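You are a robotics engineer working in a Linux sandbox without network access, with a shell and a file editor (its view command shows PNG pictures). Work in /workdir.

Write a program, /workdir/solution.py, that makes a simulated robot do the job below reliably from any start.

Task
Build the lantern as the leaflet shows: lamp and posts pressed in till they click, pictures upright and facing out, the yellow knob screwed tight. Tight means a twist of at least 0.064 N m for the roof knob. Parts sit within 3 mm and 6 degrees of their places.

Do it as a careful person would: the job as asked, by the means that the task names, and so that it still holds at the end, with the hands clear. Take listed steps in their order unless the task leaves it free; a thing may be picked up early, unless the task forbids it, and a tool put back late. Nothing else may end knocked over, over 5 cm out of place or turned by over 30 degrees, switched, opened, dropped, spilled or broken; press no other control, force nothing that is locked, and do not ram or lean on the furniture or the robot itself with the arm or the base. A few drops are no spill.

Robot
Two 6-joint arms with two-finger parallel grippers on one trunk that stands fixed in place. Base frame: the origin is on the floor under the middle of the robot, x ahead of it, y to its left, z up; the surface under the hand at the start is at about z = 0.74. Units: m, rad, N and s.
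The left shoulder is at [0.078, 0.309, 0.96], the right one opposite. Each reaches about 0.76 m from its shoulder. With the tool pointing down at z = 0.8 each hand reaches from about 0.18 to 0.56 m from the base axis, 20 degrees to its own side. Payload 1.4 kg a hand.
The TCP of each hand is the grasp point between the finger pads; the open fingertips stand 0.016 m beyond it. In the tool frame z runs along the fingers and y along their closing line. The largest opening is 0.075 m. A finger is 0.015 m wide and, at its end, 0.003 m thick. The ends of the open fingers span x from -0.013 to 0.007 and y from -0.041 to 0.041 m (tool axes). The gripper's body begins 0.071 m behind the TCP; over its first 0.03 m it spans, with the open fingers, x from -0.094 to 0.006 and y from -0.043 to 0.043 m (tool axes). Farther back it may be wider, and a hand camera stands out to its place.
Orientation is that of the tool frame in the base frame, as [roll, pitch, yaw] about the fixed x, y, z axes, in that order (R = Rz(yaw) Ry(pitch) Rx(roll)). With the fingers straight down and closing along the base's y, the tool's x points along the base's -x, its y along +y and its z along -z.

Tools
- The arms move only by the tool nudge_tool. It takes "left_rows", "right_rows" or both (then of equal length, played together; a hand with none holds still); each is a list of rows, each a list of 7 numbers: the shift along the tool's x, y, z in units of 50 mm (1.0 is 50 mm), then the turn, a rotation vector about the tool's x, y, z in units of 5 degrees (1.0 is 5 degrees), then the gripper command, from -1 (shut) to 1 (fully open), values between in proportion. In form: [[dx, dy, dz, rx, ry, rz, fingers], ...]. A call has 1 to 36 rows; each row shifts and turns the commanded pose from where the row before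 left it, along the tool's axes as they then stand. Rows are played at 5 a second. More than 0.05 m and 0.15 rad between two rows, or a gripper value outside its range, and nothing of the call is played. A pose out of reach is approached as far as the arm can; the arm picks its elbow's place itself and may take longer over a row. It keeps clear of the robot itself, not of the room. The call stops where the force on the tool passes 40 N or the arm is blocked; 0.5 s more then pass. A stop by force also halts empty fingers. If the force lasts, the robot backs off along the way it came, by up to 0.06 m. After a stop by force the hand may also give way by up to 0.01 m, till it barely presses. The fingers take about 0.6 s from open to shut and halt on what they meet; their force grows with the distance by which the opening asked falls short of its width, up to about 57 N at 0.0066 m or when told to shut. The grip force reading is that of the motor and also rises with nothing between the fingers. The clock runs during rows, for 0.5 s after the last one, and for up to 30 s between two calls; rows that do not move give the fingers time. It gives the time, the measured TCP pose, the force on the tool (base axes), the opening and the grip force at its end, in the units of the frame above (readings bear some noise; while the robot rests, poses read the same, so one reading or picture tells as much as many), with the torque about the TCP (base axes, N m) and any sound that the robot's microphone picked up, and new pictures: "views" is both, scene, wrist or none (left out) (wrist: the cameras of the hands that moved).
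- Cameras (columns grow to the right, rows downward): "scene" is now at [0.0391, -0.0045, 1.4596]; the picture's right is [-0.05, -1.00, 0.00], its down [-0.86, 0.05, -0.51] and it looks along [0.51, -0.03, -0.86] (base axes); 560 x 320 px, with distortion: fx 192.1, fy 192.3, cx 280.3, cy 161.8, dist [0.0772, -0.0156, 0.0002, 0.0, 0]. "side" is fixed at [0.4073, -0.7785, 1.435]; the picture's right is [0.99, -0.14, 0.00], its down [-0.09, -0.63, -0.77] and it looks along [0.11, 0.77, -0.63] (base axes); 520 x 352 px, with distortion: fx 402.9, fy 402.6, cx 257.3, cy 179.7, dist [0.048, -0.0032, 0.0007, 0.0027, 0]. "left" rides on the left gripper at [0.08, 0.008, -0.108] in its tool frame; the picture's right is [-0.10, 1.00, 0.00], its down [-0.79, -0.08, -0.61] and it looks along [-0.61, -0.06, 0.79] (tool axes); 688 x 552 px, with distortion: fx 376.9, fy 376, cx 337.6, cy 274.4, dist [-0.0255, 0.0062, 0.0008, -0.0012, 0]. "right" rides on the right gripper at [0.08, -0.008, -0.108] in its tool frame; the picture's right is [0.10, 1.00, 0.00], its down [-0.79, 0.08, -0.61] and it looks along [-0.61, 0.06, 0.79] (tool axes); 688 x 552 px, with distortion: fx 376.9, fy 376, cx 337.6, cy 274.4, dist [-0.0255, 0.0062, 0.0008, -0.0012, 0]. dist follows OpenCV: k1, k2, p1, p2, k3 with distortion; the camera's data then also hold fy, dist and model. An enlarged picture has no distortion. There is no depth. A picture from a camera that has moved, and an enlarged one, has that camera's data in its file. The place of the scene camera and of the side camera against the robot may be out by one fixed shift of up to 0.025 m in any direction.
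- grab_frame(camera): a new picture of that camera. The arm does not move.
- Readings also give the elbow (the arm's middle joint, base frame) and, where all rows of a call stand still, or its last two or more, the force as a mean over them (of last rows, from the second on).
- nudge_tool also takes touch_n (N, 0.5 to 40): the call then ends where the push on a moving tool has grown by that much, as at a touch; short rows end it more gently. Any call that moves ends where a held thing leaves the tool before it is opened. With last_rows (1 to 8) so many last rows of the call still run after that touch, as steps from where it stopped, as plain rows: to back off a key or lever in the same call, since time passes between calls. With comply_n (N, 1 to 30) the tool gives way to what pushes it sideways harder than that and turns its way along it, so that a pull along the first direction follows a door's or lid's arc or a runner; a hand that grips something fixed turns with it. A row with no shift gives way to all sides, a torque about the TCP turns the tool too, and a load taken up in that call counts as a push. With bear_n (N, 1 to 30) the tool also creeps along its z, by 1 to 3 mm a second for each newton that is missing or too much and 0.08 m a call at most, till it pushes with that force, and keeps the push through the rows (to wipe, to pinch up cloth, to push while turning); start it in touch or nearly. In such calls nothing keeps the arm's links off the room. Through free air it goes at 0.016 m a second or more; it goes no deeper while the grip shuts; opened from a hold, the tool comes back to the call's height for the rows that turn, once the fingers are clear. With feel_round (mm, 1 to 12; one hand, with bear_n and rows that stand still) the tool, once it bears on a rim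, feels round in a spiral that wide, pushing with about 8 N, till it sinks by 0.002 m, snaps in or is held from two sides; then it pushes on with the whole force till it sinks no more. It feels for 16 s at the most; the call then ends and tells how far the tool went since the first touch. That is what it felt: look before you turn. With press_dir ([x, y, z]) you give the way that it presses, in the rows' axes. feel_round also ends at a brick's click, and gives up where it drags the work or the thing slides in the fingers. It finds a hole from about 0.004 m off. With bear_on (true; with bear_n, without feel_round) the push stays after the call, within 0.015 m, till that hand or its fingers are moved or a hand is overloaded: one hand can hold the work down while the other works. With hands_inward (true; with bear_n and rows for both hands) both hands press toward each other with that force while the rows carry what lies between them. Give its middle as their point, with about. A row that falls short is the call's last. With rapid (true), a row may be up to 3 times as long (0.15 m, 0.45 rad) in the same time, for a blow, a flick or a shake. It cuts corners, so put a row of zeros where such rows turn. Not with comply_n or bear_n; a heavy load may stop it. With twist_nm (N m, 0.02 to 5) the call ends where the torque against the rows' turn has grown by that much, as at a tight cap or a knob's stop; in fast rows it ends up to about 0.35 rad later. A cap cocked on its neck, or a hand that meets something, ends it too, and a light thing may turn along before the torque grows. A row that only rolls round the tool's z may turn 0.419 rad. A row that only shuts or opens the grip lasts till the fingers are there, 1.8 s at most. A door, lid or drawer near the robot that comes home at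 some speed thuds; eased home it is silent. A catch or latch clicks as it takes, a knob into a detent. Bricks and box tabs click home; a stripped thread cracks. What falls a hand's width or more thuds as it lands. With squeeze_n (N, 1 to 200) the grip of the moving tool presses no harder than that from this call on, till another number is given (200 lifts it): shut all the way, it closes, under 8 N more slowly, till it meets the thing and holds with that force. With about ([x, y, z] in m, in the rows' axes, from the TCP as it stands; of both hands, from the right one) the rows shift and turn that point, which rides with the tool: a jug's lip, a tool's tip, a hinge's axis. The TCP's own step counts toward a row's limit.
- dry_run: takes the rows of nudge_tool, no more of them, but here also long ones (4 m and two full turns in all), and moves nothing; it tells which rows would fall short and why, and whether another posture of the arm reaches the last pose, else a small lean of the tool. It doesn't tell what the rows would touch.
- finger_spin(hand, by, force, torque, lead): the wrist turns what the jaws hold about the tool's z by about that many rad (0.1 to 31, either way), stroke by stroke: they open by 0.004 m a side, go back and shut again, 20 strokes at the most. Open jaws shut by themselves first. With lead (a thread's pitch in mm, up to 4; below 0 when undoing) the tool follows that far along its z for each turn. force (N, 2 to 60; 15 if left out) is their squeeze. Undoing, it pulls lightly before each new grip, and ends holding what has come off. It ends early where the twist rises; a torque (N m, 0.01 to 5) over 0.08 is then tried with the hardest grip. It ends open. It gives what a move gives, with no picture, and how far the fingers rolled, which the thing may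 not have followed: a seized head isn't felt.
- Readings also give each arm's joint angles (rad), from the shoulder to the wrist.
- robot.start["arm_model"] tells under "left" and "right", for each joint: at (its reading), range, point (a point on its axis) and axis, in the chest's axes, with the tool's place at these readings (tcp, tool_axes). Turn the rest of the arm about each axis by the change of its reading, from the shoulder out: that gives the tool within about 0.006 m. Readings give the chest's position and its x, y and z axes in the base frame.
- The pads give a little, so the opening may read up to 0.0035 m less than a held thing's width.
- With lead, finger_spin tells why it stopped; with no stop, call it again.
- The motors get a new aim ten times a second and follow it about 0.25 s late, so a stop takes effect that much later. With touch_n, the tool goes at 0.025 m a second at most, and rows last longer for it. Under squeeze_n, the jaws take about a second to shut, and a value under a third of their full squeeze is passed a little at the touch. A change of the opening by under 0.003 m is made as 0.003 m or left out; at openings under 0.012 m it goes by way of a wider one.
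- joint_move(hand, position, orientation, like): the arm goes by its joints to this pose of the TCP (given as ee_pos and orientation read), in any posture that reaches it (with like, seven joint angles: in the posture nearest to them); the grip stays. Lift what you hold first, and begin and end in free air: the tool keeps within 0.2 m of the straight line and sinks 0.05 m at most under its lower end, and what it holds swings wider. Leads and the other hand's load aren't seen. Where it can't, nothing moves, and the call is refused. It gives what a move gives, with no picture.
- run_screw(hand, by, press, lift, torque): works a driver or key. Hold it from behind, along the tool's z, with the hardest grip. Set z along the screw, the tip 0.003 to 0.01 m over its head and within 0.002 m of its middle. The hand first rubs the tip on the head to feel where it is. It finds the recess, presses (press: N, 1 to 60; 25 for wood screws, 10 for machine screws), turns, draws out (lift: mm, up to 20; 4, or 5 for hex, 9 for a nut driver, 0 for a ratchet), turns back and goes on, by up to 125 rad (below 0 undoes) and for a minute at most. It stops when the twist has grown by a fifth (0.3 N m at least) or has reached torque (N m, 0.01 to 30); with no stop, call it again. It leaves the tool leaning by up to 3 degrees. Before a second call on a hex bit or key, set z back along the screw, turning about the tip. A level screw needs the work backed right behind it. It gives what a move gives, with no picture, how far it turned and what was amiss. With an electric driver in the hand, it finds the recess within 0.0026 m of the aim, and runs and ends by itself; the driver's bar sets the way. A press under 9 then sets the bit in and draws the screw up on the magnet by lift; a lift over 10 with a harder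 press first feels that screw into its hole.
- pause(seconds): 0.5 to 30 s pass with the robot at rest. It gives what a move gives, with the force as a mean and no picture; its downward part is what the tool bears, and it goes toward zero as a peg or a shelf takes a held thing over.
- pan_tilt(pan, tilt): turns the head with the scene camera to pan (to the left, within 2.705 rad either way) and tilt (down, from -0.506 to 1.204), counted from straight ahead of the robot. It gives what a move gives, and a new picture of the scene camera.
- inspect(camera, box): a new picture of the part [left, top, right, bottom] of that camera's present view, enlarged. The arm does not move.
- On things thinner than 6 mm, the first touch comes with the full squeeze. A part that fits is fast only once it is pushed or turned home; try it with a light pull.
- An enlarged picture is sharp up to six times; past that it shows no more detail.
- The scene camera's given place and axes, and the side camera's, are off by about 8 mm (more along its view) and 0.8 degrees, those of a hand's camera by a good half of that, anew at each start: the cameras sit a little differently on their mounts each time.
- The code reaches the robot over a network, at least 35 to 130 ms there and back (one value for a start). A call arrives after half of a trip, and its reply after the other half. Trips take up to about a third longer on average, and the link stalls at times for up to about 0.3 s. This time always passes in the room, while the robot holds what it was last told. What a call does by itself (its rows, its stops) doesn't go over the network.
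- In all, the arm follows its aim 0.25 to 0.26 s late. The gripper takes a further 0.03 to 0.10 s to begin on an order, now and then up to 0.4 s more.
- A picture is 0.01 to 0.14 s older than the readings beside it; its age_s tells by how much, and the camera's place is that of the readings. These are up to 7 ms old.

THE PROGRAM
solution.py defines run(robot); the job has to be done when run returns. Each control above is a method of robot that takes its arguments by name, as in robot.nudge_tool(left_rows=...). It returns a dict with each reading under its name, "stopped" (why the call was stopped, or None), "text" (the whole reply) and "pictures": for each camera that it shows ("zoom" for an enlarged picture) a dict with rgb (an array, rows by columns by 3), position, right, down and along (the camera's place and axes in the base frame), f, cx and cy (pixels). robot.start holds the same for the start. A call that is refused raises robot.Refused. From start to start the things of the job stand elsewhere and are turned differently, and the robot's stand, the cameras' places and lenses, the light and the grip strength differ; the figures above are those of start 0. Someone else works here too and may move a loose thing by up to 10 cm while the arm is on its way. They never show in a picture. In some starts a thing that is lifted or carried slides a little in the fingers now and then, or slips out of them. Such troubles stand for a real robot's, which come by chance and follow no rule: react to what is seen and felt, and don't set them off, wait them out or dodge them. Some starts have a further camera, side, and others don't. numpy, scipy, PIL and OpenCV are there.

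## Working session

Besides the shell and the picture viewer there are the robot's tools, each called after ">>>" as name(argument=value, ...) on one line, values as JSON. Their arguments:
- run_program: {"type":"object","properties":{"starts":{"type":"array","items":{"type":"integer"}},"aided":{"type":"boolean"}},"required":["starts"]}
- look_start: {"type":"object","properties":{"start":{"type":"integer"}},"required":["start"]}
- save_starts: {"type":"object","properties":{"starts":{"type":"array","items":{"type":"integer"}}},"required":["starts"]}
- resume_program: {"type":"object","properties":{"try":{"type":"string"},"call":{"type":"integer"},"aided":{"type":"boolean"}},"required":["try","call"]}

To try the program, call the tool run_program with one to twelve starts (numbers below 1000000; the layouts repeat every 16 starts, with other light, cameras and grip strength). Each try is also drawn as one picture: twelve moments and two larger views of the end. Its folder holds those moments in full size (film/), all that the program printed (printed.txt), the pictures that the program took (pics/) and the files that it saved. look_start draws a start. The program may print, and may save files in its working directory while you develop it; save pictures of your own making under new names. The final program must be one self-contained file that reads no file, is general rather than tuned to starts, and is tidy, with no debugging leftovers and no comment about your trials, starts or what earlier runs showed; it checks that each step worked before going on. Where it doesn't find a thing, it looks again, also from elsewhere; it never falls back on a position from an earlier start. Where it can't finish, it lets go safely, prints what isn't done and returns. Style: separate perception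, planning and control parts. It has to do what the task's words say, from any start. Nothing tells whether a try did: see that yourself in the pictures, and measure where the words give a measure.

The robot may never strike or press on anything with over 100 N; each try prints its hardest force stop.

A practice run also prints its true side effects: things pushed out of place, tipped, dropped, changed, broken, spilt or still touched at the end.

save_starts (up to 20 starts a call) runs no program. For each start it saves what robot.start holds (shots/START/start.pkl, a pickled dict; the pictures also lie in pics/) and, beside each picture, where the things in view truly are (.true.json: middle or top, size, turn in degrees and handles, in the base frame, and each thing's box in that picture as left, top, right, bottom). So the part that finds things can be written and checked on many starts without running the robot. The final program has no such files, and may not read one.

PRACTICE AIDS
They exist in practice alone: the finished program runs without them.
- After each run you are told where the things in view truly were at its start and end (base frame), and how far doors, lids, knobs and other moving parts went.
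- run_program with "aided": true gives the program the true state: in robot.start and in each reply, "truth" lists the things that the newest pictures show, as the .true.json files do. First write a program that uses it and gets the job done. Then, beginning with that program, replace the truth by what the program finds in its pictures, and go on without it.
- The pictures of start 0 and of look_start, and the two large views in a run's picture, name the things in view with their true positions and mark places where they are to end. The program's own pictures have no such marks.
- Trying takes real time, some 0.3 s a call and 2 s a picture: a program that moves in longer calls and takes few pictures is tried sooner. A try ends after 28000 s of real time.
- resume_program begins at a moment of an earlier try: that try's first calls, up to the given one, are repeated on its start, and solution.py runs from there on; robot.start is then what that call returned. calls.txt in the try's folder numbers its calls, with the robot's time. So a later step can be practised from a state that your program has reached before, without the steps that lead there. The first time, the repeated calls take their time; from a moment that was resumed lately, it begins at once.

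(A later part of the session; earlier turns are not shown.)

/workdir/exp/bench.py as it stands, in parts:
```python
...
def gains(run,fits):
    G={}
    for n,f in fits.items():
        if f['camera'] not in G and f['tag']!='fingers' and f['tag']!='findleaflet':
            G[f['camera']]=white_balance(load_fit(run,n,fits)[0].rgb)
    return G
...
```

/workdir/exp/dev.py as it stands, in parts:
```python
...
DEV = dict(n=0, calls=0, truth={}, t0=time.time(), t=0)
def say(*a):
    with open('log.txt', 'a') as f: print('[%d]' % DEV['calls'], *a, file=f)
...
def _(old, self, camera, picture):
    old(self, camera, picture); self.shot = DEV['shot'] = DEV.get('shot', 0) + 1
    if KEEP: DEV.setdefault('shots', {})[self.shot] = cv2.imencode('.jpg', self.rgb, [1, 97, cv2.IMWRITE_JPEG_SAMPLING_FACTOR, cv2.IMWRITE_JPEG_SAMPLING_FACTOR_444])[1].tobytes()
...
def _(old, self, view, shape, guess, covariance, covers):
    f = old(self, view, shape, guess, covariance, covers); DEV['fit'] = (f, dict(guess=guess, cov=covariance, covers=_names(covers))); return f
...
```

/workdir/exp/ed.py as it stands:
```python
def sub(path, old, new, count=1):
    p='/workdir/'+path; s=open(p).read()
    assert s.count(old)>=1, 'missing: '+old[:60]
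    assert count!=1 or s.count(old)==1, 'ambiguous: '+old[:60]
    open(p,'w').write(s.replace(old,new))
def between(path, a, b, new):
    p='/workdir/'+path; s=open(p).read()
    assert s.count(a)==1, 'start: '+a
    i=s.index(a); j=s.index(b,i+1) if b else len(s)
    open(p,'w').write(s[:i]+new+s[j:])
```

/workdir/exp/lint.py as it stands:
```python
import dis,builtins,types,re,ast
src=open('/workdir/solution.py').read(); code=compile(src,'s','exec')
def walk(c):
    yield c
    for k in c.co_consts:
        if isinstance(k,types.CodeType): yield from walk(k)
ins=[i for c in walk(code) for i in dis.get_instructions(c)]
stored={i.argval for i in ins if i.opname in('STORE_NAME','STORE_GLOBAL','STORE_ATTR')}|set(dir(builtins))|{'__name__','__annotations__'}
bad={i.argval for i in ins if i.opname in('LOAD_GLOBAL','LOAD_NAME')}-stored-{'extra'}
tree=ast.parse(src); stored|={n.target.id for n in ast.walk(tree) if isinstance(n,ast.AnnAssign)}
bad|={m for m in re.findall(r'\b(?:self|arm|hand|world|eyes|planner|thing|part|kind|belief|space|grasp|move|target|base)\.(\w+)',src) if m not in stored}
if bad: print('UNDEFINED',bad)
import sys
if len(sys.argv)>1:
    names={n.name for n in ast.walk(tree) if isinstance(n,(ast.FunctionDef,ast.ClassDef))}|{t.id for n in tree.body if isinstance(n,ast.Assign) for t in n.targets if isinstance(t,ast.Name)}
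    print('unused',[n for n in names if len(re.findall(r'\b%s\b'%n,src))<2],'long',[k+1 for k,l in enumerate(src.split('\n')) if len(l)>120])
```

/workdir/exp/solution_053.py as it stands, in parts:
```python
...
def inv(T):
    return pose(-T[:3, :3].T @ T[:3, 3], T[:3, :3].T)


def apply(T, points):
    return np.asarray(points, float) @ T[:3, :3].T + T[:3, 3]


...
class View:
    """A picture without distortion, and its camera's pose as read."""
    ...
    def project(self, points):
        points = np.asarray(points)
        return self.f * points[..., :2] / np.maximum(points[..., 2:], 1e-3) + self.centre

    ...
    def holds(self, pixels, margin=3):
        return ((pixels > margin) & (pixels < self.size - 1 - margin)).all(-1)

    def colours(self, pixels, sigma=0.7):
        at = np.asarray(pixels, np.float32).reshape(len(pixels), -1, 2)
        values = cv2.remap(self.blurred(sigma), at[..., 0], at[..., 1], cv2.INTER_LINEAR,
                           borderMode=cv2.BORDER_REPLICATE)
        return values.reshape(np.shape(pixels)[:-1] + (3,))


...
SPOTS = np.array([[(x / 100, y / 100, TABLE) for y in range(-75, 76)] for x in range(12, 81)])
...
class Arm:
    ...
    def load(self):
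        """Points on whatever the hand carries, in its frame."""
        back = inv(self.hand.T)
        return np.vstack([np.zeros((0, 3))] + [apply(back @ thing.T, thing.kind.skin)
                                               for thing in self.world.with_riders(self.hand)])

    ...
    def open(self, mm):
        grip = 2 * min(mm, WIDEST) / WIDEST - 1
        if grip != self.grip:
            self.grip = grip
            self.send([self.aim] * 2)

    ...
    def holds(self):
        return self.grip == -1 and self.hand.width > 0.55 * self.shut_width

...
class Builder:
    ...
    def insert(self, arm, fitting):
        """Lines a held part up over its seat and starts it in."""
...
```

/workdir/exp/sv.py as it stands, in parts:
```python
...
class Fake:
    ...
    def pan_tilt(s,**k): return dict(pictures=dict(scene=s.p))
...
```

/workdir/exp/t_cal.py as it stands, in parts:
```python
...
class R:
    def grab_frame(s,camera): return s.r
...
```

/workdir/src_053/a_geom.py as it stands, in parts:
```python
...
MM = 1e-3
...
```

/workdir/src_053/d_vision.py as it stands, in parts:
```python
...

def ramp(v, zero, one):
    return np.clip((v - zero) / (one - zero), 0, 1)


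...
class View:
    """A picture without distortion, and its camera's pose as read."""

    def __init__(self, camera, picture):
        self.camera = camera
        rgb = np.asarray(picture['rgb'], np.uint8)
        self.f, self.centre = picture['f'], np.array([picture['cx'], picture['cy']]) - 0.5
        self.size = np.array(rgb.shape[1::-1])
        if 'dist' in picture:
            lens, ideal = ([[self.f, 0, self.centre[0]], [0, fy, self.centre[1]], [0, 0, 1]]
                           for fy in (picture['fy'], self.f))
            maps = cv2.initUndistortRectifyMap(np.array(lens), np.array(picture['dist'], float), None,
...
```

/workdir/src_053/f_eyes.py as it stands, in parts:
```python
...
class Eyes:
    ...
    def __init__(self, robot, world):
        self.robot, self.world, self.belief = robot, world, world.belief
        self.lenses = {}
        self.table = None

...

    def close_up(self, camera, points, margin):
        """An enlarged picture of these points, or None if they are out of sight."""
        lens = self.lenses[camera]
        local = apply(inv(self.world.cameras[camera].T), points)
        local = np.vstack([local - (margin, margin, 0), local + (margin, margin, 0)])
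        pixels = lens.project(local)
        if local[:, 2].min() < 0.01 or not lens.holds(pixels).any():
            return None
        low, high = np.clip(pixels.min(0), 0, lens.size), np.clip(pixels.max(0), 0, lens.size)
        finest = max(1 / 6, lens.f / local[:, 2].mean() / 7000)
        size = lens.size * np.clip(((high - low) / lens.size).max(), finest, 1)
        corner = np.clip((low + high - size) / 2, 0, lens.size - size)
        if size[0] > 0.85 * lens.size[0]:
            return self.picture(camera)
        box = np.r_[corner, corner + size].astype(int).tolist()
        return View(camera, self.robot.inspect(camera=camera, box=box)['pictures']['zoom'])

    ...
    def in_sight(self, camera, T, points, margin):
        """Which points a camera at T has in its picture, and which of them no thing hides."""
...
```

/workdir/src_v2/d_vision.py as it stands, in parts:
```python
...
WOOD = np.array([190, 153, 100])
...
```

>>> save_starts(starts=[1100,1101,1102,1103,1104,1105,1106,1107,1108,1109,1110,1111,1112,1113,1114,1115,1116,1117,1118,1119])

```text
shots/1100: start.pkl, pics/000_scene.true.json, pics/000_right.true.json, pics/000_left.true.json, pics/000_side.true.json
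shots/1101: start.pkl, pics/000_scene.true.json, pics/000_right.true.json, pics/000_left.true.json, pics/000_side.true.json
shots/1102: start.pkl, pics/000_scene.true.json, pics/000_right.true.json, pics/000_left.true.json, pics/000_side.true.json
shots/1103: start.pkl, pics/000_scene.true.json, pics/000_right.true.json, pics/000_left.true.json, pics/000_side.true.json
shots/1104: start.pkl, pics/000_scene.true.json, pics/000_right.true.json, pics/000_left.true.json, pics/000_side.true.json
shots/1105: start.pkl, pics/000_scene.true.json, pics/000_right.true.json, pics/000_left.true.json, pics/000_side.true.json
shots/1106: start.pkl, pics/000_scene.true.json, pics/000_right.true.json, pics/000_left.true.json, pics/000_side.true.json
shots/1107: start.pkl, pics/000_scene.true.json, pics/000_right.true.json, pics/000_left.true.json, pics/000_side.true.json
shots/1108: start.pkl, pics/000_scene.true.json, pics/000_right.true.json, pics/000_left.true.json, pics/000_side.true.json
shots/1109: start.pkl, pics/000_scene.true.json, pics/000_right.true.json, pics/000_left.true.json, pics/000_side.true.json
shots/1110: start.pkl, pics/000_scene.true.json, pics/000_right.true.json, pics/000_left.true.json, pics/000_side.true.json
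shots/1111: start.pkl, pics/000_scene.true.json, pics/000_right.true.json, pics/000_left.true.json, pics/000_side.true.json
shots/1112: start.pkl, pics/000_scene.true.json, pics/000_right.true.json, pics/000_left.true.json, pics/000_side.true.json
shots/1113: start.pkl, pics/000_scene.true.json, pics/000_right.true.json, pics/000_left.true.json, pics/000_side.true.json
shots/1114: start.pkl, pics/000_scene.true.json, pics/000_right.true.json, pics/000_left.true.json, pics/000_side.true.json
shots/1115: start.pkl, pics/000_scene.true.json, pics/000_right.true.json, pics/000_left.true.json, pics/000_side.true.json
shots/1116: start.pkl, pics/000_scene.true.json, pics/000_right.true.json, pics/000_left.true.json, pics/000_side.true.json
shots/1117: start.pkl, pics/000_scene.true.json, pics/000_right.true.json, pics/000_left.true.json, pics/000_side.true.json
shots/1118: start.pkl, pics/000_scene.true.json, pics/000_right.true.json, pics/000_left.true.json, pics/000_side.true.json
shots/1119: start.pkl, pics/000_scene.true.json, pics/000_right.true.json, pics/000_left.true.json, pics/000_side.true.json
```

```bash
cd /workdir && grep -n "SPOTS =" -A2 src/*.py; grep -n "def parking" -A10 src/g_plan.py; cat shots/1000/pics/000_left.json; cat build.sh; ls src dev* 2>/dev/null
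```

```text
src/e_world.py:6:SPOTS = np.array([[(x / 100, y / 100, TABLE) for y in range(-75, 76)] for x in range(12, 81)])
src/e_world.py-7-
src/e_world.py-8-
404:def parking(hand, bearing=None):
405-    """The tool pose in which a hand waits: drawn in, high and swung to its own side."""
406-    bearing = np.sign(hand.chain.foot[1]) * 45 * DEG if bearing is None else bearing
407-    return pose([*hand.chain.foot[:2], 0], rot(EZ * bearing)) @ pose([0.25, 0, 1.02], rot(-EY * 15 * DEG) @ DOWN)
408-
409-
410-class Fitting:
411-    """A part and its seat on another: of the given seats, the one nearest to a pose."""
412-
413-    def __init__(self, part, target, seats, near):
414-        self.part, self.target = part, target
{"position": [0.2205, 0.1549, 1.071], "right": [0.1006, 0.9949, -0.0028], "down": [0.7813, -0.0772, 0.6193], "along": [0.6159, -0.0645, -0.7852], "f": 376.9, "cx": 337.6, "cy": 274.4, "fy": 376.0, "dist": [-0.0255, 0.0062, 0.0008, -0.0012, 0], "model": "radial", "age_s": 0.025}#!/bin/bash
# usage: build.sh final | build.sh [LAST] [RESUME file] [extra file]
cd /workdir
if [ "$1" = final ]; then cat src/*.py > solution.py; exit; fi
cat src/*.py exp/dev.py $3 > solution.py
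echo "LAST=${1:-99}; RESUME='${2:+/workdir/$2}'; KEEP=True" >> solution.py
python exp/lint.py
src:
a_geom.py
a_kin.py
b_shapes.py
c_parts.py
d_vision.py
e_world.py
f_eyes.py
g_plan.py
h_arm.py
i_task.py
```

```bash
cd /workdir && cat > exp/cast2.py <<'E'
import glob,pickle,sys,cv2,numpy as np
sys.path.insert(0,'exp')
from solution_053 import *
core=SPOTS[(SPOTS[...,0]>0.25)&(SPOTS[...,0]<0.62)&(SPOTS[...,1]>-0.55)&(SPOTS[...,1]<0.2)]
rows=[]
for d in sorted(glob.glob('shots/*'),key=lambda d:int(d.split('/')[1])):
    st=pickle.load(open(d+'/start.pkl','rb'))
    for cam in ('scene','left','right'):
        v=View(cam,st['pictures'][cam])
        loc=apply(inv(v.pose),core); px=v.project(loc); ok=v.holds(px)
        if cam!='scene': ok&=loc[:,1]<-0.05*loc[:,2]
        if ok.sum()<200: continue
        c=v.colours(px[ok])+1
        raw=np.asarray(st['pictures'][cam]['rgb']).astype(np.float32)
        g=raw[...,1]
        hp=g-cv2.GaussianBlur(g,(0,0),1)
        noise=1.48*np.median(abs(hp))
        g1=np.hypot(*np.gradient(cv2.GaussianBlur(g,(0,0),0.5))); g2=np.hypot(*np.gradient(cv2.GaussianBlur(g,(0,0),2)))
        rows.append((int(d.split('/')[1]),cam,np.array([np.median(c[:,1]/c[:,0]),np.median(c[:,2]/c[:,0]),np.median(c[:,1]),noise,np.percentile(g1,99.7)/np.percentile(g2,99.7),(c.max(1)>254).mean()])))
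for cam in ('left','right','scene'):
    rr=[r for r in rows if r[1]==cam]
    a=np.array([r[2] for r in rr])
    print(cam,len(a))
    for k,name in enumerate(['g/r','b/r','g','noise','sharp','clip']):
        o=np.argsort(a[:,k])
        print('  ',name,np.percentile(a[:,k],[10,50,90]).round(2),[(rr[i][0],round(float(a[i,k]),2)) for i in o[:3]],[(rr[i][0],round(float(a[i,k]),2)) for i in o[-3:]])
E
python exp/cast2.py
```

```text
left 56
   g/r [0.77 0.81 0.83] [(1050, 0.67), (1084, 0.73), (1032, 0.74)] [(1110, 0.84), (4, 0.84), (1068, 0.86)]
   b/r [0.5  0.53 0.56] [(1050, 0.4), (1084, 0.45), (7, 0.47)] [(1110, 0.57), (1078, 0.57), (1068, 0.59)]
   g [124.   144.34 160.35] [(1118, 103.44), (1027, 109.37), (1001, 118.65)] [(1002, 167.52), (1068, 168.33), (1078, 186.17)]
   noise [0.73 1.21 2.03] [(1117, 0.71), (1020, 0.71), (3, 0.72)] [(1001, 2.09), (1075, 2.12), (1007, 2.13)]
   sharp [1.84 2.08 2.41] [(1007, 1.68), (1004, 1.71), (1051, 1.79)] [(1016, 2.5), (1083, 2.52), (1078, 2.66)]
   clip [0. 0. 0.] [(3, 0.0), (4, 0.0), (6, 0.0)] [(1078, 0.0), (1019, 0.0), (1050, 0.01)]
right 136
   g/r [0.79 0.81 0.83] [(1100, 0.7), (1119, 0.76), (1072, 0.77)] [(1001, 0.86), (1005, 0.86), (1046, 0.87)]
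   b/r [0.51 0.54 0.57] [(1100, 0.43), (1119, 0.49), (1094, 0.49)] [(1001, 0.59), (1005, 0.6), (1046, 0.6)]
   g [129.58 145.15 160.33] [(1025, 114.19), (12, 117.57), (1106, 117.82)] [(1107, 173.99), (1061, 180.78), (1044, 198.05)]
   noise [0.82 1.23 1.84] [(1086, 0.67), (1059, 0.71), (1093, 0.71)] [(1034, 2.05), (1005, 2.19), (1074, 2.22)]
   sharp [1.85 2.17 2.5 ] [(1099, 1.7), (1095, 1.72), (1014, 1.73)] [(1042, 2.61), (1039, 2.66), (1077, 2.67)]
   clip [0. 0. 0.] [(0, 0.0), (1, 0.0), (2, 0.0)] [(1119, 0.0), (1037, 0.01), (1044, 0.27)]
scene 136
   g/r [0.79 0.82 0.84] [(1073, 0.74), (3, 0.76), (1094, 0.76)] [(1052, 0.86), (1041, 0.86), (1016, 0.9)]
   b/r [0.53 0.55 0.59] [(1073, 0.48), (3, 0.49), (1008, 0.5)] [(1005, 0.61), (1038, 0.61), (1016, 0.64)]
   g [134.07 146.69 162.44] [(1076, 115.21), (1101, 117.75), (1051, 124.19)] [(1093, 174.58), (1055, 179.45), (1107, 193.68)]
   noise [1.19 1.56 2.31] [(7, 0.95), (1070, 0.96), (1095, 0.98)] [(1088, 2.83), (1071, 2.88), (1062, 2.99)]
   sharp [2.24 2.49 2.82] [(1014, 2.06), (1010, 2.1), (1024, 2.14)] [(1061, 2.94), (1004, 3.04), (1003, 3.08)]
   clip [0. 0. 0.] [(0, 0.0), (1, 0.0), (2, 0.0)] [(1055, 0.04), (1026, 0.07), (1107, 0.11)]
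```

```bash
cd /workdir && cat exp/ed.py; grep -n "\.rgb\|View(" src/*.py exp/dev.py; grep -n "elbow_room" src/*.py; cat lg.sh
```

```text
def sub(path, old, new, count=1):
    p='/workdir/'+path; s=open(p).read()
    assert s.count(old)>=1, 'missing: '+old[:60]
    assert count!=1 or s.count(old)==1, 'ambiguous: '+old[:60]
    open(p,'w').write(s.replace(old,new))
def between(path, a, b, new):
    p='/workdir/'+path; s=open(p).read()
    assert s.count(a)==1, 'start: '+a
    i=s.index(a); j=s.index(b,i+1) if b else len(s)
    open(p,'w').write(s[:i]+new+s[j:])
src/d_vision.py:49:        self.rgb = rgb
src/d_vision.py:57:            self.blurs[key] = cv2.GaussianBlur(self.rgb.astype(np.float32), (0, 0), 2 ** key)
src/d_vision.py:186:    colour = cv2.resize(view.rgb.astype(np.float32), None, fx=1 / step, fy=1 / step, interpolation=cv2.INTER_AREA)
src/f_eyes.py:35:        self.lenses[camera] = View(camera, self.robot.grab_frame(camera=camera)['pictures'][camera])
src/f_eyes.py:53:        return View(camera, self.robot.inspect(camera=camera, box=box)['pictures']['zoom'])
src/f_eyes.py:150:        view = self.lenses['scene'] = View('scene', self.robot.pan_tilt(pan=0.0, tilt=1.0)['pictures']['scene'])
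exp/dev.py:10:    im = view.rgb.copy()
exp/dev.py:35:    if KEEP: DEV.setdefault('shots', {})[self.shot] = cv2.imencode('.jpg', self.rgb, [1, 97, cv2.IMWRITE_JPEG_SAMPLING_FACTOR, cv2.IMWRITE_JPEG_SAMPLING_FACTOR_444])[1].tobytes()
exp/dev.py:138:    for v in b.eyes.lenses.values(): v.blurs = {}; v.rgb = v.rgb[:2, :2]
src/e_world.py:209:        self.elbow_room = np.zeros(SPOTS.shape[:2])
src/f_eyes.py:311:        self.world.elbow_room = cv2.distanceTransform(cv2.medianBlur(table, 3), cv2.DIST_L2, 5) * 0.01
src/g_plan.py:259:        roomy = self.world.elbow_room > max(0.06, radius - 0.01)
src/g_plan.py:260:        grid, gap = SPOTS[roomy], np.minimum(0.7 * self.world.elbow_room[roomy] + 0.8 * radius, radius + 0.08)
src/g_plan.py:327:        roomy = (world.elbow_room > 0.065) & (np.indices(world.elbow_room.shape).sum(0) % 2 == 0)
src/g_plan.py:330:        cost += shortfall(world.elbow_room[roomy], 0.09) + shortfall(ROBOT_STAND.distance(grid), 0.11)
#!/bin/bash
# usage: lg.sh RUN FROMSTEP [TOSTEP]  -- log without the plain good sightings
f=$(ls -d /workdir/runs/$1*)/log.txt
sed -n "/STEP $2 /,/STEP ${3:-99} /p" $f | grep -v " ok 0\.[6-9].* \[[0-9]\] \| ok 1\.00.* \[[0-9]\] " | sed 's/  */ /g; s/\[ /[/g; s/ \]/]/g' | cut -c1-150
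```

```bash
cd /workdir && sed -n 1,40p exp/dev.py && python - <<'E'
exec(open('/workdir/exp/ed.py').read())
sub('src/d_vision.py','''def ramp(v, zero, one):''','''WOOD = np.array([180, 147, 99])


def ramp(v, zero, one):''')
sub('src/d_vision.py','''    """A picture without distortion, and its camera's pose as read."""

    def __init__(self, camera, picture):''','''    """A picture without distortion, its colours scaled by the gains, and its camera's pose as read."""

    def __init__(self, camera, picture, gains):''')
sub('src/d_vision.py','self.rgb = rgb\n','self.rgb = rgb * np.float32(gains)\n')
sub('src/d_vision.py','self.rgb.astype(np.float32)','self.rgb')
sub('src/d_vision.py','view.rgb.astype(np.float32)','view.rgb')
between('src/f_eyes.py','''        self.lenses = {}
''','''    def close_up(''','''        self.lenses, self.gains = {}, {}
        self.table = None
        self.bare = SPOTS[np.hypot(SPOTS[..., 0] - 0.42, SPOTS[..., 1]) < 0.2]

    def view(self, camera, picture):
        return View(camera, picture, self.gains.get(camera, np.ones(3)))

    def picture(self, camera):
        """A camera's whole view; the first one that shows enough bare table tells the camera's colour cast."""
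        picture = self.robot.grab_frame(camera=camera)['pictures'][camera]
        view = self.lenses[camera] = self.view(camera, picture)
        if camera not in self.gains:
            spots = apply(inv(view.pose), self.bare[self.in_sight(camera, view.pose, self.bare, 15 * MM)[1]])
            if len(spots) > 200:
                self.gains[camera] = WOOD / np.median(view.colours(view.project(spots)) + 1, axis=0)
                self.lenses[camera] = self.view(camera, picture)
        return self.lenses[camera]

''')
sub('src/f_eyes.py',"return View(camera, self.robot.inspect(","return self.view(camera, self.robot.inspect(")
sub('src/f_eyes.py',"""        view = self.lenses['scene'] = View('scene', self.robot.pan_tilt(pan=0.0, tilt=1.0)['pictures']['scene'])
""","""        self.robot.pan_tilt(pan=0.0, tilt=1.0)
        view = self.picture('scene')
""")
E
grep -n "mount_head" src/*.py
```

```text
# ================================================================ DEV
import pickle, time, traceback, os
np.set_printoptions(precision=1, suppress=True, linewidth=220)
DEV = dict(n=0, calls=0, truth={}, t0=time.time(), t=0)
def say(*a):
    with open('log.txt', 'a') as f: print('[%d]' % DEV['calls'], *a, file=f)
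def _draw(view, m, T):
    im = view.rgb.copy()
    if len(m.local):
        e, _ = m.errors(T)
        for p, w, ee in zip(view.project(apply(T, m.local)), m.weight, e):
            c = (0, 255, 0) if w > 0 and abs(ee) < 1.2 else (255, 0, 255) if w > 0 else (0, 80, 255)
            if abs(p).max() < 5000: cv2.circle(im, tuple((p * 16).round().astype(int).tolist()), 14, c, -1, cv2.LINE_AA, 4)
    return im
def _save(tag, view, fit, extra):
    DEV['n'] += 1
    name = 'v%03d_%s_%s' % (DEV['n'], view.camera, tag.replace(' ', ''))
    cv2.imwrite(name + '.jpg', _draw(view, fit.match, fit.pose)[:, :, ::-1], [1, 85])
    DEV.setdefault('fits', {})[DEV['n']] = dict(tag=tag, camera=view.camera, f=view.f, centre=view.centre, pose=view.pose, shot=view.shot, result=fit.pose, **extra)
    return name[:4]
def _names(covers):
    names = {id(v.shape): k + '.shape' for k, v in globals().items() if isinstance(v, Kind)}
    names.update({id(PALM): 'PALM', id(CAMERA_MOUNT): 'CAMERA_MOUNT'}); names.update({id(l): 'LINKS[%d]' % i for i, l in enumerate(LINKS)})
    return [(names.get(id(s)) or 'fingers(%d)' % round(2 * (s.corners[:, 1].max() / MM - FINGER_SECTIONS[-1][3])), T, g) for s, T, g in covers]
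def hook(cls, name):
    def deco(f):
        old = getattr(cls, name)
        setattr(cls, name, lambda *a, **k: f(old, *a, **k))
    return deco
@hook(View, '__init__')
def _(old, self, camera, picture):
    old(self, camera, picture); self.shot = DEV['shot'] = DEV.get('shot', 0) + 1
    if KEEP: DEV.setdefault('shots', {})[self.shot] = cv2.imencode('.jpg', self.rgb, [1, 97, cv2.IMWRITE_JPEG_SAMPLING_FACTOR, cv2.IMWRITE_JPEG_SAMPLING_FACTOR_444])[1].tobytes()
@hook(Eyes, 'fit')
def _(old, self, view, shape, guess, covariance, covers):
    f = old(self, view, shape, guess, covariance, covers); DEV['fit'] = (f, dict(guess=guess, cov=covariance, covers=_names(covers))); return f
@hook(Belief, 'surprise')
def _(old, *a):
src/f_eyes.py:159:    def mount_head(self):
src/i_task.py:32:        view = eyes.mount_head()
```

```bash
cd /workdir && python - <<'E'
exec(open('/workdir/exp/ed.py').read())
sub('src/f_eyes.py',"cv2.DIST_L2, 5) * 0.01\n","cv2.DIST_L2, 5) * 0.01\n        self.bare = SPOTS[self.world.elbow_room > 0.03]\n")
sub('exp/dev.py','im = view.rgb.copy()','im = np.clip(view.rgb, 0, 255).astype(np.uint8)')
sub('exp/dev.py','''def _(old, self, camera, picture):
    old(self, camera, picture);''','''def _(old, self, camera, picture, gains):
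    if DEV.setdefault('gains', {}).get(camera) != tuple(gains): DEV['gains'][camera] = tuple(gains); say('GAINS', camera, ['%.2f' % g for g in gains])
    old(self, camera, picture, gains);''')
sub('exp/dev.py',"cv2.imencode('.jpg', self.rgb,","cv2.imencode('.jpg', np.clip(self.rgb, 0, 255).astype(np.uint8),")
E
./build.sh 2; sed -n 120,160p exp/dev.py | cut -c1-200
```

```text
            if name not in ('inspect', 'grab_frame', 'pan_tilt'):
                odd = [l for l in r['text'].split('\n') if l.split(':')[0] not in robot.start and 'allow' not in l and 'mean' not in l and 'queeze' not in l and 'stops so far' not in l]
                if odd or r['stopped']: say('    >>', name, [l[:150] for l in odd])
            return r
        return call
def truth(b, *names):
    r = DEV['robot'].grab_frame(camera='scene'); DEV['calls'] += 1
    for t in r.get('truth', {}).get('things', []) if isinstance(r.get('truth'), dict) else r.get('truth', []):
        if not names or any(n in t['name'] for n in names):
            near = min(b.world.known(), key=lambda th: norm(th.middle - t['centre']) + (th.kind.name != t['name'].split()[-1]))
            say('    TRUTH', t['name'], np.array(t['centre']) / MM, t.get('yaw'), t.get('tilt'), 'mine off', (near.middle - t['centre']) / MM, '%.1f' % (yaw_of(near.T) / DEG))
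class _P(pickle.Pickler):
    def persistent_id(self, o):
        if isinstance(o, Spy): return 'Spy'
        if isinstance(o, Kind): return next(k for k, v in globals().items() if v is o)
        if isinstance(o, type) and globals().get(o.__name__) is o and o.__module__ == Spy.__module__: return o.__name__
class _U(pickle.Unpickler):
    def persistent_load(self, k): return Spy(DEV['robot']) if k == 'Spy' else globals()[k]
def checkpoint(b, index):
    for v in b.eyes.lenses.values(): v.blurs = {}; v.rgb = v.rgb[:2, :2]
    _P(open('state_%d.pkl' % DEV['calls'], 'wb')).dump((b, index, DEV['calls']))
def run(robot):
    first = 0
    if RESUME:
        DEV['robot'] = robot; b, first, DEV['calls'] = _U(open(RESUME, 'rb')).load()
    else: b = Builder(Spy(robot))
    try:
        for i, (name, step) in [(i, s) for i, s in enumerate(b.steps(), 1) if first <= i < LAST]:
            say('STEP', i, name, 'real %.0fs' % (time.time() - DEV['t0']))
            if i > 1: checkpoint(b, i)
            if hasattr(b, 'attempt'):
                if not b.attempt(step): say('GAVE UP', name); print('GAVE UP', name); break
            else: step()
        else: say("ALL DONE"); checkpoint(b, LAST)
        if 'extra' in globals(): extra(b)
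        elif LAST == 99: b.attempt(b.stand_clear)
        if 'truth' in robot.start and b.world.known(): truth(b)
    except Exception: traceback.print_exc(file=__import__('sys').stdout)
    print('END real %.0fs cpu %.0fs' % (time.time() - DEV['t0'], time.process_time()))
    pickle.dump(DEV.get('fits'), open('fits.pkl', 'wb'))
    for k, v in DEV.get('shots', {}).items(): open('s%03d.bin' % k, 'wb').write(v)
```

```bash
cd /workdir && ./build.sh; ls runs | sed 's/_start.*//' | uniq | tr '\n' ' '
```

```text
002 003 004 005 006 007 008 009 010 011 012 013 014 015 016 017 018 019 020 021 022 023 024 025 026 027 028 029 030 031 032 033 034 035 036 037 038 039 040 041 042 043 044 045 046 047 048 049 050 051 052 053 054 
```

>>> run_program(starts=[195,1050,1100,1016,1044,1107,1118,1073])

```text
start 195: the program ran to its end; ended at 1459 s after 639 calls; force stops 0; side effects: none; picture: runs/061_start195/film.png
truly, at the start (base frame, m): lantern base middle [0.367, 0.247, 0.753], turned -93.0 degrees; picture panel middle [0.45, -0.28, 0.789], turned -90.0 degrees; picture panel middle [0.51, -0.28, 0.789], turned -90.0 degrees; picture panel middle [0.45, -0.39, 0.789], turned -90.0 degrees; picture panel middle [0.51, -0.39, 0.789], turned -90.0 degrees; lantern roof middle [0.32, -0.219, 0.772], turned -103.0 degrees; corner post middle [0.48, 0.195, 0.798], turned -90.0 degrees; corner post middle [0.48, 0.145, 0.798], turned -90.0 degrees; corner post middle [0.48, 0.095, 0.798], turned -90.0 degrees; corner post middle [0.48, 0.045, 0.798], turned -90.0 degrees; candle lamp middle [0.498, -0.096, 0.758], turned -29.0 degrees; roof knob middle [0.573, 0.2, 0.752], turned 122.0 degrees; leaflet middle [0.724, -0.155, 0.873], turned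 -98.0 degrees
truly, at the end (base frame, m): lantern base middle [0.292, -0.077, 0.753], turned 90.0 degrees; picture panel middle [0.25, -0.077, 0.811], turned -90.0 degrees; picture panel middle [0.292, -0.035, 0.811], turned 180.0 degrees; picture panel middle [0.292, -0.119, 0.811], turned 0.0 degrees; picture panel middle [0.334, -0.078, 0.811], turned 90.0 degrees; lantern roof middle [0.292, -0.077, 0.883], turned 180.0 degrees; corner post middle [0.334, -0.119, 0.806], turned -180.0 degrees; corner post middle [0.25, -0.119, 0.806], turned -180.0 degrees; corner post middle [0.334, -0.035, 0.806], turned 180.0 degrees; corner post middle [0.25, -0.035, 0.806], turned 180.0 degrees; candle lamp middle [0.292, -0.077, 0.783], turned -90.0 degrees; roof knob middle [0.292, -0.077, 0.921], turned -62.0 degrees
END real 1744s cpu 75s

start 1050: the program ran to its end; ended at 1484 s after 637 calls; force stops 0; side effects: none; picture: runs/061_start1050/film.png
truly, at the start (base frame, m): lantern base middle [0.383, -0.105, 0.753], turned 32.0 degrees; picture panel middle [0.5, -0.23, 0.789], turned -90.0 degrees; picture panel middle [0.56, -0.23, 0.789], turned -90.0 degrees; picture panel middle [0.5, -0.34, 0.789], turned -90.0 degrees; picture panel middle [0.56, -0.34, 0.789], turned -90.0 degrees; lantern roof middle [0.362, -0.36, 0.772], turned 134.0 degrees; corner post middle [0.53, 0.245, 0.798], turned -90.0 degrees; corner post middle [0.53, 0.195, 0.798], turned -90.0 degrees; corner post middle [0.53, 0.145, 0.798], turned -90.0 degrees; corner post middle [0.53, 0.095, 0.798], turned -90.0 degrees; candle lamp middle [0.566, 0.017, 0.758], turned 177.0 degrees; roof knob middle [0.404, 0.229, 0.752], turned 44.0 degrees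; leaflet middle [0.724, -0.15, 0.873], turned -90.0 degrees
truly, at the end (base frame, m): lantern base middle [0.313, -0.089, 0.753], turned 0.0 degrees; picture panel middle [0.271, -0.089, 0.811], turned -90.0 degrees; picture panel middle [0.313, -0.047, 0.811], turned 180.0 degrees; picture panel middle [0.313, -0.13, 0.811], turned 0.0 degrees; picture panel middle [0.355, -0.088, 0.811], turned 90.0 degrees; lantern roof middle [0.313, -0.088, 0.883], turned 90.0 degrees; corner post middle [0.355, -0.13, 0.806], turned -180.0 degrees; corner post middle [0.271, -0.131, 0.806], turned -180.0 degrees; corner post middle [0.355, -0.046, 0.806], turned 180.0 degrees; corner post middle [0.271, -0.047, 0.806], turned -180.0 degrees; candle lamp middle [0.313, -0.089, 0.783], turned 90.0 degrees; roof knob middle [0.313, -0.088, 0.921], turned -116.0 degrees
END real 1670s cpu 77s

start 1100: the program ran to its end; ended at 1552 s after 686 calls; force stops 0; side effects: none; picture: runs/061_start1100/film.png
truly, at the start (base frame, m): lantern base middle [0.47, -0.229, 0.753], turned -103.0 degrees; picture panel middle [0.45, -0.38, 0.789], turned -90.0 degrees; picture panel middle [0.51, -0.38, 0.789], turned -90.0 degrees; picture panel middle [0.45, -0.49, 0.789], turned -90.0 degrees; picture panel middle [0.51, -0.49, 0.789], turned -90.0 degrees; lantern roof middle [0.304, -0.249, 0.772], turned 9.0 degrees; corner post middle [0.48, 0.095, 0.798], turned -90.0 degrees; corner post middle [0.48, 0.045, 0.798], turned -90.0 degrees; corner post middle [0.48, -0.005, 0.798], turned -90.0 degrees; corner post middle [0.48, -0.055, 0.798], turned -90.0 degrees; candle lamp middle [0.51, 0.199, 0.758], turned 23.0 degrees; roof knob middle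 [0.334, 0.065, 0.752], turned -14.0 degrees; leaflet middle [0.706, -0.274, 0.873], turned -81.0 degrees
truly, at the end (base frame, m): lantern base middle [0.326, -0.149, 0.753], turned 66.0 degrees; picture panel middle [0.309, -0.187, 0.811], turned -24.0 degrees; picture panel middle [0.287, -0.132, 0.811], turned -114.0 degrees; picture panel middle [0.364, -0.166, 0.811], turned 66.0 degrees; picture panel middle [0.343, -0.111, 0.811], turned 156.0 degrees; lantern roof middle [0.327, -0.149, 0.883], turned -24.0 degrees; corner post middle [0.382, -0.128, 0.806], turned -114.0 degrees; corner post middle [0.271, -0.17, 0.806], turned 156.0 degrees; corner post middle [0.347, -0.204, 0.806], turned -24.0 degrees; corner post middle [0.305, -0.093, 0.806], turned -24.0 degrees; candle lamp middle [0.326, -0.149, 0.783], turned -25.0 degrees; roof knob middle [0.327, -0.149, 0.921], turned -60.0 degrees
END real 1745s cpu 81s

start 1016: the program ran to its end; ended at 1498 s after 671 calls; force stops 0; side effects: none; picture: runs/061_start1016/film.png
truly, at the start (base frame, m): lantern base middle [0.329, -0.02, 0.753], turned 112.0 degrees; picture panel middle [0.45, -0.18, 0.789], turned -90.0 degrees; picture panel middle [0.51, -0.18, 0.789], turned -90.0 degrees; picture panel middle [0.45, -0.29, 0.789], turned -90.0 degrees; picture panel middle [0.51, -0.29, 0.789], turned -90.0 degrees; lantern roof middle [0.301, -0.24, 0.772], turned -48.0 degrees; corner post middle [0.48, 0.295, 0.798], turned -90.0 degrees; corner post middle [0.48, 0.245, 0.798], turned -90.0 degrees; corner post middle [0.48, 0.195, 0.798], turned -90.0 degrees; corner post middle [0.48, 0.145, 0.798], turned -90.0 degrees; candle lamp middle [0.48,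 0.034, 0.758], turned -94.0 degrees; roof knob middle [0.478, -0.061, 0.752], turned 3.0 degrees; leaflet middle [0.709, 0.004, 0.873], turned -99.0 degrees
truly, at the end (base frame, m): lantern base middle [0.282, -0.066, 0.753], turned -91.0 degrees; picture panel middle [0.239, -0.065, 0.811], turned -91.0 degrees; picture panel middle [0.282, -0.024, 0.811], turned 179.0 degrees; picture panel middle [0.281, -0.108, 0.811], turned -1.0 degrees; picture panel middle [0.324, -0.066, 0.811], turned 89.0 degrees; lantern roof middle [0.282, -0.065, 0.883], turned 89.0 degrees; corner post middle [0.323, -0.108, 0.806], turned 180.0 degrees; corner post middle [0.239, -0.107, 0.806], turned 179.0 degrees; corner post middle [0.324, -0.024, 0.806], turned -180.0 degrees; corner post middle [0.24, -0.023, 0.806], turned 179.0 degrees; candle lamp middle [0.282, -0.066, 0.783], turned 179.0 degrees; roof knob middle [0.282, -0.065, 0.921], turned 172.0 degrees; cap block middle [0.37, -0.78, 0.755], turned -90.0 degrees
Setback: the lamp is not where it was
END real 1685s cpu 94s

start 1044: the program ran to its end; ended at 1520 s after 647 calls; force stops 0; side effects: none; picture: runs/061_start1044/film.png
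truly, at the start (base frame, m): lantern base middle [0.463, -0.048, 0.753], turned -108.0 degrees; picture panel middle [0.45, -0.23, 0.789], turned -90.0 degrees; picture panel middle [0.51, -0.23, 0.789], turned -90.0 degrees; picture panel middle [0.45, -0.34, 0.789], turned -90.0 degrees; picture panel middle [0.51, -0.34, 0.789], turned -90.0 degrees; lantern roof middle [0.297, -0.314, 0.772], turned -150.0 degrees; corner post middle [0.48, 0.245, 0.798], turned -90.0 degrees; corner post middle [0.48, 0.195, 0.798], turned -90.0 degrees; corner post middle [0.48, 0.145, 0.798], turned -90.0 degrees; corner post middle [0.48, 0.095, 0.798], turned -90.0 degrees; candle lamp middle [0.374, 0.312, 0.758], turned 142.0 degrees; roof knob middle [0.282, -0.07, 0.752], turned -121.0 degrees; leaflet middle [0.698, 0.043, 0.873], turned -79.0 degrees
truly, at the end (base frame, m): lantern base middle [0.287, -0.074, 0.753], turned -180.0 degrees; picture panel middle [0.245, -0.074, 0.811], turned -90.0 degrees; picture panel middle [0.287, -0.032, 0.811], turned -180.0 degrees; picture panel middle [0.288, -0.116, 0.811], turned 0.0 degrees; picture panel middle [0.329, -0.074, 0.811], turned 90.0 degrees; lantern roof middle [0.288, -0.074, 0.883], turned 0.0 degrees; corner post middle [0.33, -0.116, 0.806], turned 180.0 degrees; corner post middle [0.246, -0.116, 0.806], turned -179.0 degrees; corner post middle [0.329, -0.032, 0.806], turned -180.0 degrees; corner post middle [0.245, -0.032, 0.806], turned -180.0 degrees; candle lamp middle [0.287, -0.074, 0.783], turned 90.0 degrees; roof knob middle [0.288, -0.074, 0.921], turned -175.0 degrees
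END real 1767s cpu 78s

start 1107: the program ran to its end; ended at 1534 s after 649 calls; force stops 0; side effects: none; picture: runs/061_start1107/film.png
truly, at the start (base frame, m): lantern base middle [0.367, 0.247, 0.753], turned -93.0 degrees; picture panel middle [0.45, -0.28, 0.789], turned -90.0 degrees; picture panel middle [0.51, -0.28, 0.789], turned -90.0 degrees; picture panel middle [0.45, -0.39, 0.789], turned -90.0 degrees; picture panel middle [0.51, -0.39, 0.789], turned -90.0 degrees; lantern roof middle [0.321, -0.218, 0.772], turned -103.0 degrees; corner post middle [0.48, 0.195, 0.798], turned -90.0 degrees; corner post middle [0.48, 0.145, 0.798], turned -90.0 degrees; corner post middle [0.48, 0.095, 0.798], turned -90.0 degrees; corner post middle [0.48, 0.045, 0.798], turned -90.0 degrees; candle lamp middle [0.498, -0.096, 0.758], turned -29.0 degrees; roof knob middle [0.573, 0.2, 0.752], turned 122.0 degrees
truly, at the end (base frame, m): lantern base middle [0.284, -0.071, 0.753], turned 90.0 degrees; picture panel middle [0.241, -0.071, 0.811], turned -90.0 degrees; picture panel middle [0.284, -0.03, 0.811], turned 179.0 degrees; picture panel middle [0.283, -0.113, 0.811], turned 0.0 degrees; picture panel middle [0.326, -0.072, 0.811], turned 89.0 degrees; lantern roof middle [0.284, -0.071, 0.883], turned -90.0 degrees; corner post middle [0.326, -0.114, 0.806], turned 180.0 degrees; corner post middle [0.242, -0.113, 0.806], turned 180.0 degrees; corner post middle [0.326, -0.03, 0.806], turned 179.0 degrees; corner post middle [0.242, -0.029, 0.806], turned 180.0 degrees; candle lamp middle [0.284, -0.071, 0.783], turned -90.0 degrees; roof knob middle [0.284, -0.071, 0.921], turned -6.0 degrees
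END real 1732s cpu 74s

start 1118: the program ran to its end; ended at 1613 s after 685 calls; force stops 0; side effects: none; picture: runs/061_start1118/film.png
truly, at the start (base frame, m): lantern base middle [0.311, 0.011, 0.753], turned -161.0 degrees; picture panel middle [0.45, -0.13, 0.789], turned -90.0 degrees; picture panel middle [0.51, -0.13, 0.789], turned -90.0 degrees; picture panel middle [0.45, -0.24, 0.789], turned -90.0 degrees; picture panel middle [0.51, -0.24, 0.789], turned -90.0 degrees; lantern roof middle [0.309, -0.231, 0.772], turned -114.0 degrees; corner post middle [0.48, 0.345, 0.798], turned -90.0 degrees; corner post middle [0.48, 0.295, 0.798], turned -90.0 degrees; corner post middle [0.48, 0.245, 0.798], turned -90.0 degrees; corner post middle [0.48, 0.195, 0.798], turned -90.0 degrees; candle lamp middle [0.531, 0.287, 0.758], turned 47.0 degrees; roof knob middle [0.242, 0.135, 0.752], turned -54.0 degrees; cap block middle [0.37, -0.73, 0.755], turned -90.0 degrees
truly, at the end (base frame, m): lantern base middle [0.282, -0.069, 0.753], turned -179.0 degrees; picture panel middle [0.282, -0.026, 0.811], turned -179.0 degrees; picture panel middle [0.324, -0.068, 0.811], turned 91.0 degrees; picture panel middle [0.24, -0.069, 0.811], turned -90.0 degrees; picture panel middle [0.282, -0.111, 0.811], turned 0.0 degrees; lantern roof middle [0.283, -0.068, 0.883], turned 1.0 degrees; corner post middle [0.325, -0.11, 0.806], turned -179.0 degrees; corner post middle [0.241, -0.111, 0.806], turned -180.0 degrees; corner post middle [0.324, -0.026, 0.806], turned -180.0 degrees; corner post middle [0.24, -0.027, 0.806], turned -179.0 degrees; candle lamp middle [0.282, -0.069, 0.783], turned 91.0 degrees; roof knob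 middle [0.283, -0.068, 0.921], turned -100.0 degrees; cap block middle [0.37, -0.73, 0.755], turned -90.0 degrees
END real 1829s cpu 117s

start 1073: the program ran to its end; ended at 1690 s after 728 calls; force stops 0; side effects: none; picture: runs/061_start1073/film.png
truly, at the start (base frame, m): lantern base middle [0.391, 0.0, 0.753], turned 72.0 degrees; picture panel middle [0.45, -0.18, 0.789], turned -90.0 degrees; picture panel middle [0.51, -0.18, 0.789], turned -90.0 degrees; picture panel middle [0.45, -0.29, 0.789], turned -90.0 degrees; picture panel middle [0.51, -0.29, 0.789], turned -90.0 degrees; lantern roof middle [0.321, -0.195, 0.772], turned 72.0 degrees; corner post middle [0.48, 0.295, 0.798], turned -90.0 degrees; corner post middle [0.48, 0.245, 0.798], turned -90.0 degrees; corner post middle [0.48, 0.195, 0.798], turned -90.0 degrees; corner post middle [0.48, 0.145, 0.798], turned -90.0 degrees; candle lamp middle [0.416, 0.344, 0.758], turned -90.0 degrees; cap block middle [0.37, -0.78, 0.755], turned -90.0 degrees
truly, at the end (base frame, m): lantern base middle [0.292, -0.066, 0.753], turned 0.0 degrees; picture panel middle [0.292, -0.024, 0.811], turned 180.0 degrees; picture panel middle [0.334, -0.067, 0.811], turned 90.0 degrees; picture panel middle [0.25, -0.066, 0.811], turned -90.0 degrees; picture panel middle [0.292, -0.108, 0.811], turned 0.0 degrees; lantern roof middle [0.293, -0.066, 0.883], turned 90.0 degrees; corner post middle [0.334, -0.109, 0.806], turned -180.0 degrees; corner post middle [0.25, -0.108, 0.806], turned 180.0 degrees; corner post middle [0.334, -0.025, 0.806], turned 180.0 degrees; corner post middle [0.25, -0.024, 0.806], turned 180.0 degrees; candle lamp middle [0.292, -0.066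, 0.783], turned 90.0 degrees; roof knob middle [0.293, -0.066, 0.921], turned 140.0 degrees; cap block middle [0.37, -0.78, 0.755], turned -90.0 degrees
Setback: the knob is not where it was
Setback: the right arm was stopped: stopped in row 33 (right hand): the held thing left the tool; the commanded pose is now the measured one
END real 1825s cpu 87s
```

```bash
cd /workdir && for s in 195 1050 1100 1016 1044 1107 1118 1073; do echo "$s $(grep GAINS runs/061_start$s/log.txt | grep -v "'1.00', '1.00', '1.00'" | tr -d "'" | tr '\n' ' ') ok=$(grep -c ' ok ' runs/061_start$s/log.txt) bad=$(grep -c 'FAIL\| NO \|False' runs/061_start$s/log.txt)"; done; ./lg.sh 061_start1016 3 4 | head -24; sed -n 40,56p exp/dev.py | cut -c1-220
```

```text
195 [8] GAINS scene [0.93, 0.95, 0.97] [19] GAINS left [0.76, 0.94, 1.10] [30] GAINS right [0.91, 0.90, 0.92]  ok=269 bad=7
1050 [8] GAINS scene [0.98, 0.99, 0.99] [18] GAINS left [0.77, 0.95, 1.07] [30] GAINS right [0.88, 0.89, 0.90]  ok=276 bad=7
1100 [8] GAINS scene [0.93, 0.94, 0.96] [20] GAINS left [0.85, 0.84, 0.81] [30] GAINS right [0.90, 1.05, 1.17]  ok=295 bad=7
1016 [8] GAINS scene [1.10, 1.01, 0.97] [18] GAINS left [0.94, 0.92, 0.91] [29] GAINS right [0.92, 0.88, 0.85]  ok=284 bad=7
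1044 [8] GAINS scene [0.96, 1.03, 1.10] [18] GAINS left [0.98, 0.98, 1.01] [29] GAINS right [0.71, 0.68, 0.67]  ok=288 bad=7
1107 [8] GAINS scene [0.75, 0.74, 0.72] [18] GAINS left [0.86, 0.88, 0.91] [29] GAINS right [0.81, 0.82, 0.81]  ok=274 bad=7
1118 [8] GAINS scene [1.03, 1.03, 1.02] [18] GAINS left [1.27, 1.26, 1.26] [29] GAINS right [1.04, 1.02, 1.00]  ok=296 bad=7
1073 [8] GAINS scene [1.01, 1.11, 1.11] [18] GAINS left [0.91, 0.92, 0.94] [29] GAINS right [0.99, 1.00, 0.97]  ok=291 bad=7
[39] STEP 3 the lamp real 95s
[47] PLAN lamp from [476.7 33.5 758.2] right w38 c=2.7 tilt -35 yaw 86 -> [327.8 -525.5 758.2] STAGE 10.6s
[52] v032 right lamp NOT SEEN 0.02/1 [] [1.5 1.9 5.5] [0.4 -0.4 0.2]
[53] v033 right lamp NOT SEEN 0.05/3 [] [-1.7 3.8 8.3] [1. -0.2 0.4]
[55] v034 find right lamp 1.00/24 [559.7 -21.5 758.4] yaw 22 tilt 91
[56] v035 find right lamp 0.13/6 [607.9 193.7 765.] yaw -75 tilt 34
[57] v036 find right lamp 0.07/4 [761.2 410.2 747.5] yaw -119 tilt 90
[58] SETBACK the lamp is not where it was
[66] v041 scene lamp NOT SEEN 0.00/0 [] [0. 0. 0.] [-0. 0. -0.]
[70] PLAN lamp from [558.2 -22.8 758.4] left w18 c=3.3 tilt -35 yaw -13 -> [320. 399. 758.2] STAGE 3.7s
[76] settle [2.3] [-0.5 0.1 0.1] [-0.2 -0. 0.1]
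[79] settle [1.5 0.7] [0.6 0.2 -0.] [-0.1 -0.1 0.1]
[82] closed 16.9 
[84] v045 left lamp ok 0.83/49 [0, 0, 0] [-0.3 0.2 0.2] [0.9 0.2 0.2]
[84] hold w 16.9 [0. -0.2 0. -0.8 0.2 0.3] [True]
[87] v046 left lamp ok 0.98/57 [0, 0, 0] [-0. 0. 0.1] [0. 0.1 0.2]
[87] hold w 16.9 [-0.1 0. 0.1 -0. -0.1 -0.1] [True]
[88] settle [1.1] [1.1 0.2 1.] [0. -0.1 -0.3]
[101] PLAN lamp from [322.7 380.6 758.4] left w38 c=1.3 tilt 35 yaw -90 -> [324.8 -20.8 765.8] 0.1s
[105] settle [0.7] [0.3 -1.1 0.1] [-0.1 -0.1 0.]
[107] settle [0.2] [-0.1 -0.1 0.5] [-0.1 -0.1 -0.1]
[110] closed 37.0 
[112] v055 left lamp ok 0.98/64 [0, 0, 0] [0. -0. 0.4] [0.1 -0. -0.]
[112] hold w 37.0 [0. 0. -0. 0.1 0.2 0.1] [True]
@hook(Belief, 'surprise')
def _(old, *a):
    s = old(*a); DEV.setdefault('su', []).append(round(s)); return s
@hook(Eyes, 'measure')
def _(old, self, view, thing, *a, **k):
    DEV['fit'] = None; DEV['su'] = []; C = self.world.cameras[view.camera].T
    ok = old(self, view, thing, *a, **k)
    if DEV['fit']:
        f, ex = DEV['fit']; d = twist(inv(ex['guess']) @ f.pose); R = (C @ f.pose)[:3, :3]
        say('   ', _save(thing.kind.name, view, f, ex), view.camera, thing.kind.name, 'ok' if ok else 'NOT SEEN', '%.2f/%d' % (f.share, f.count), DEV['su'], R @ d[:3] / MM, R @ d[3:] / DEG)
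    return ok
@hook(Eyes, 'mount_wrist')
def _(old, self, side):
    DEV['su'] = []; ok = old(self, side); f, ex = DEV['fit']
    say('   ', _save('fingers', f.match.view, f, ex), 'mount', side, ok, '%.2f' % f.share, DEV['su']); return ok
@hook(Eyes, 'best_rest')
def _(old, self, view, kind, spot, covers):
```

```bash
cd /workdir && grep -n "left the tool" -B6 -A14 runs/061_start1073/log.txt | sed 's/  */ /g' | cut -c1-150 | head -40
```

```text
584-[683] SETBACK the right arm was stopped: stopped in row 7 (right hand): the torque grew by the
585-[683] turned 0.46 tips 5.6 4.8
586-[687] v313 right roof ok 1.00/174 [0] [0.6 0.4 0. ] [-0.1 -0.1 0.1]
587-[687] v314 right knob ok 0.75/128 [1] [ 0.3 -0.1 0.1] [-0. -0.2 -0. ]
588-[689] settle [0.9 0.5] [-0.5 -0. -1.4] [-0.4 0.2 -0.6]
589-[690] closed 25.0 [ 0. 0. 54.5]
590:[691] >> nudge_tool ['stopped in row 33 (right hand): the held thing left the tool; the commanded pose is now the measured one']
591-[692] SETBACK the right arm was stopped: stopped in row 33 (right hand): the held thing left t
592-[696] PLAN knob from [282.3 -66.9 922.8] right w25 c=1.1 tilt -0 yaw -0 -> [282.3 -66.9 905. ] 0.2s
593-[699] v315 right knob ok 0.76/162 [5] [-2.3 0.3 0.1] [-0.2 0.2 0. ]
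594-[701] settle [1.3 0.5] [-0. -0.6 -0.8] [-0.6 -0.4 -0. ]
595-[703] settle [0.6] [-0.8 -0.3 -1.6] [-0. 0.1 0. ]
596-[704] v316 right knob ok 0.74/132 [2] [-1.2 -0. 0.2] [-0.2 0.1 0. ]
597-[704] stroke 35
598-[707] v317 right roof ok 1.00/176 [0] [-0.1 -0.4 -0.1] [-0. -0. -0.1]
599-[707] v318 right knob ok 0.94/131 [1] [ 0.2 -0.2 0.3] [-0.3 -0.1 -0. ]
600-[713] settle [1.7 1.7 1.3 1.1 1.2 0.3] [ 0.3 -0.1 1.6] [ 0.2 0.3 -1.1]
601-[714] closed 25.3 [ 0. -0. 54.4]
602-[715] >> nudge_tool ['stopped in row 6 (right hand): the torque grew by the amount asked; the commanded pose is now the measured one']
603-[716] SETBACK the right arm was stopped: stopped in row 6 (right hand): the torque grew by the
604-[716] turned 0.34 tips 4.0 3.3
```

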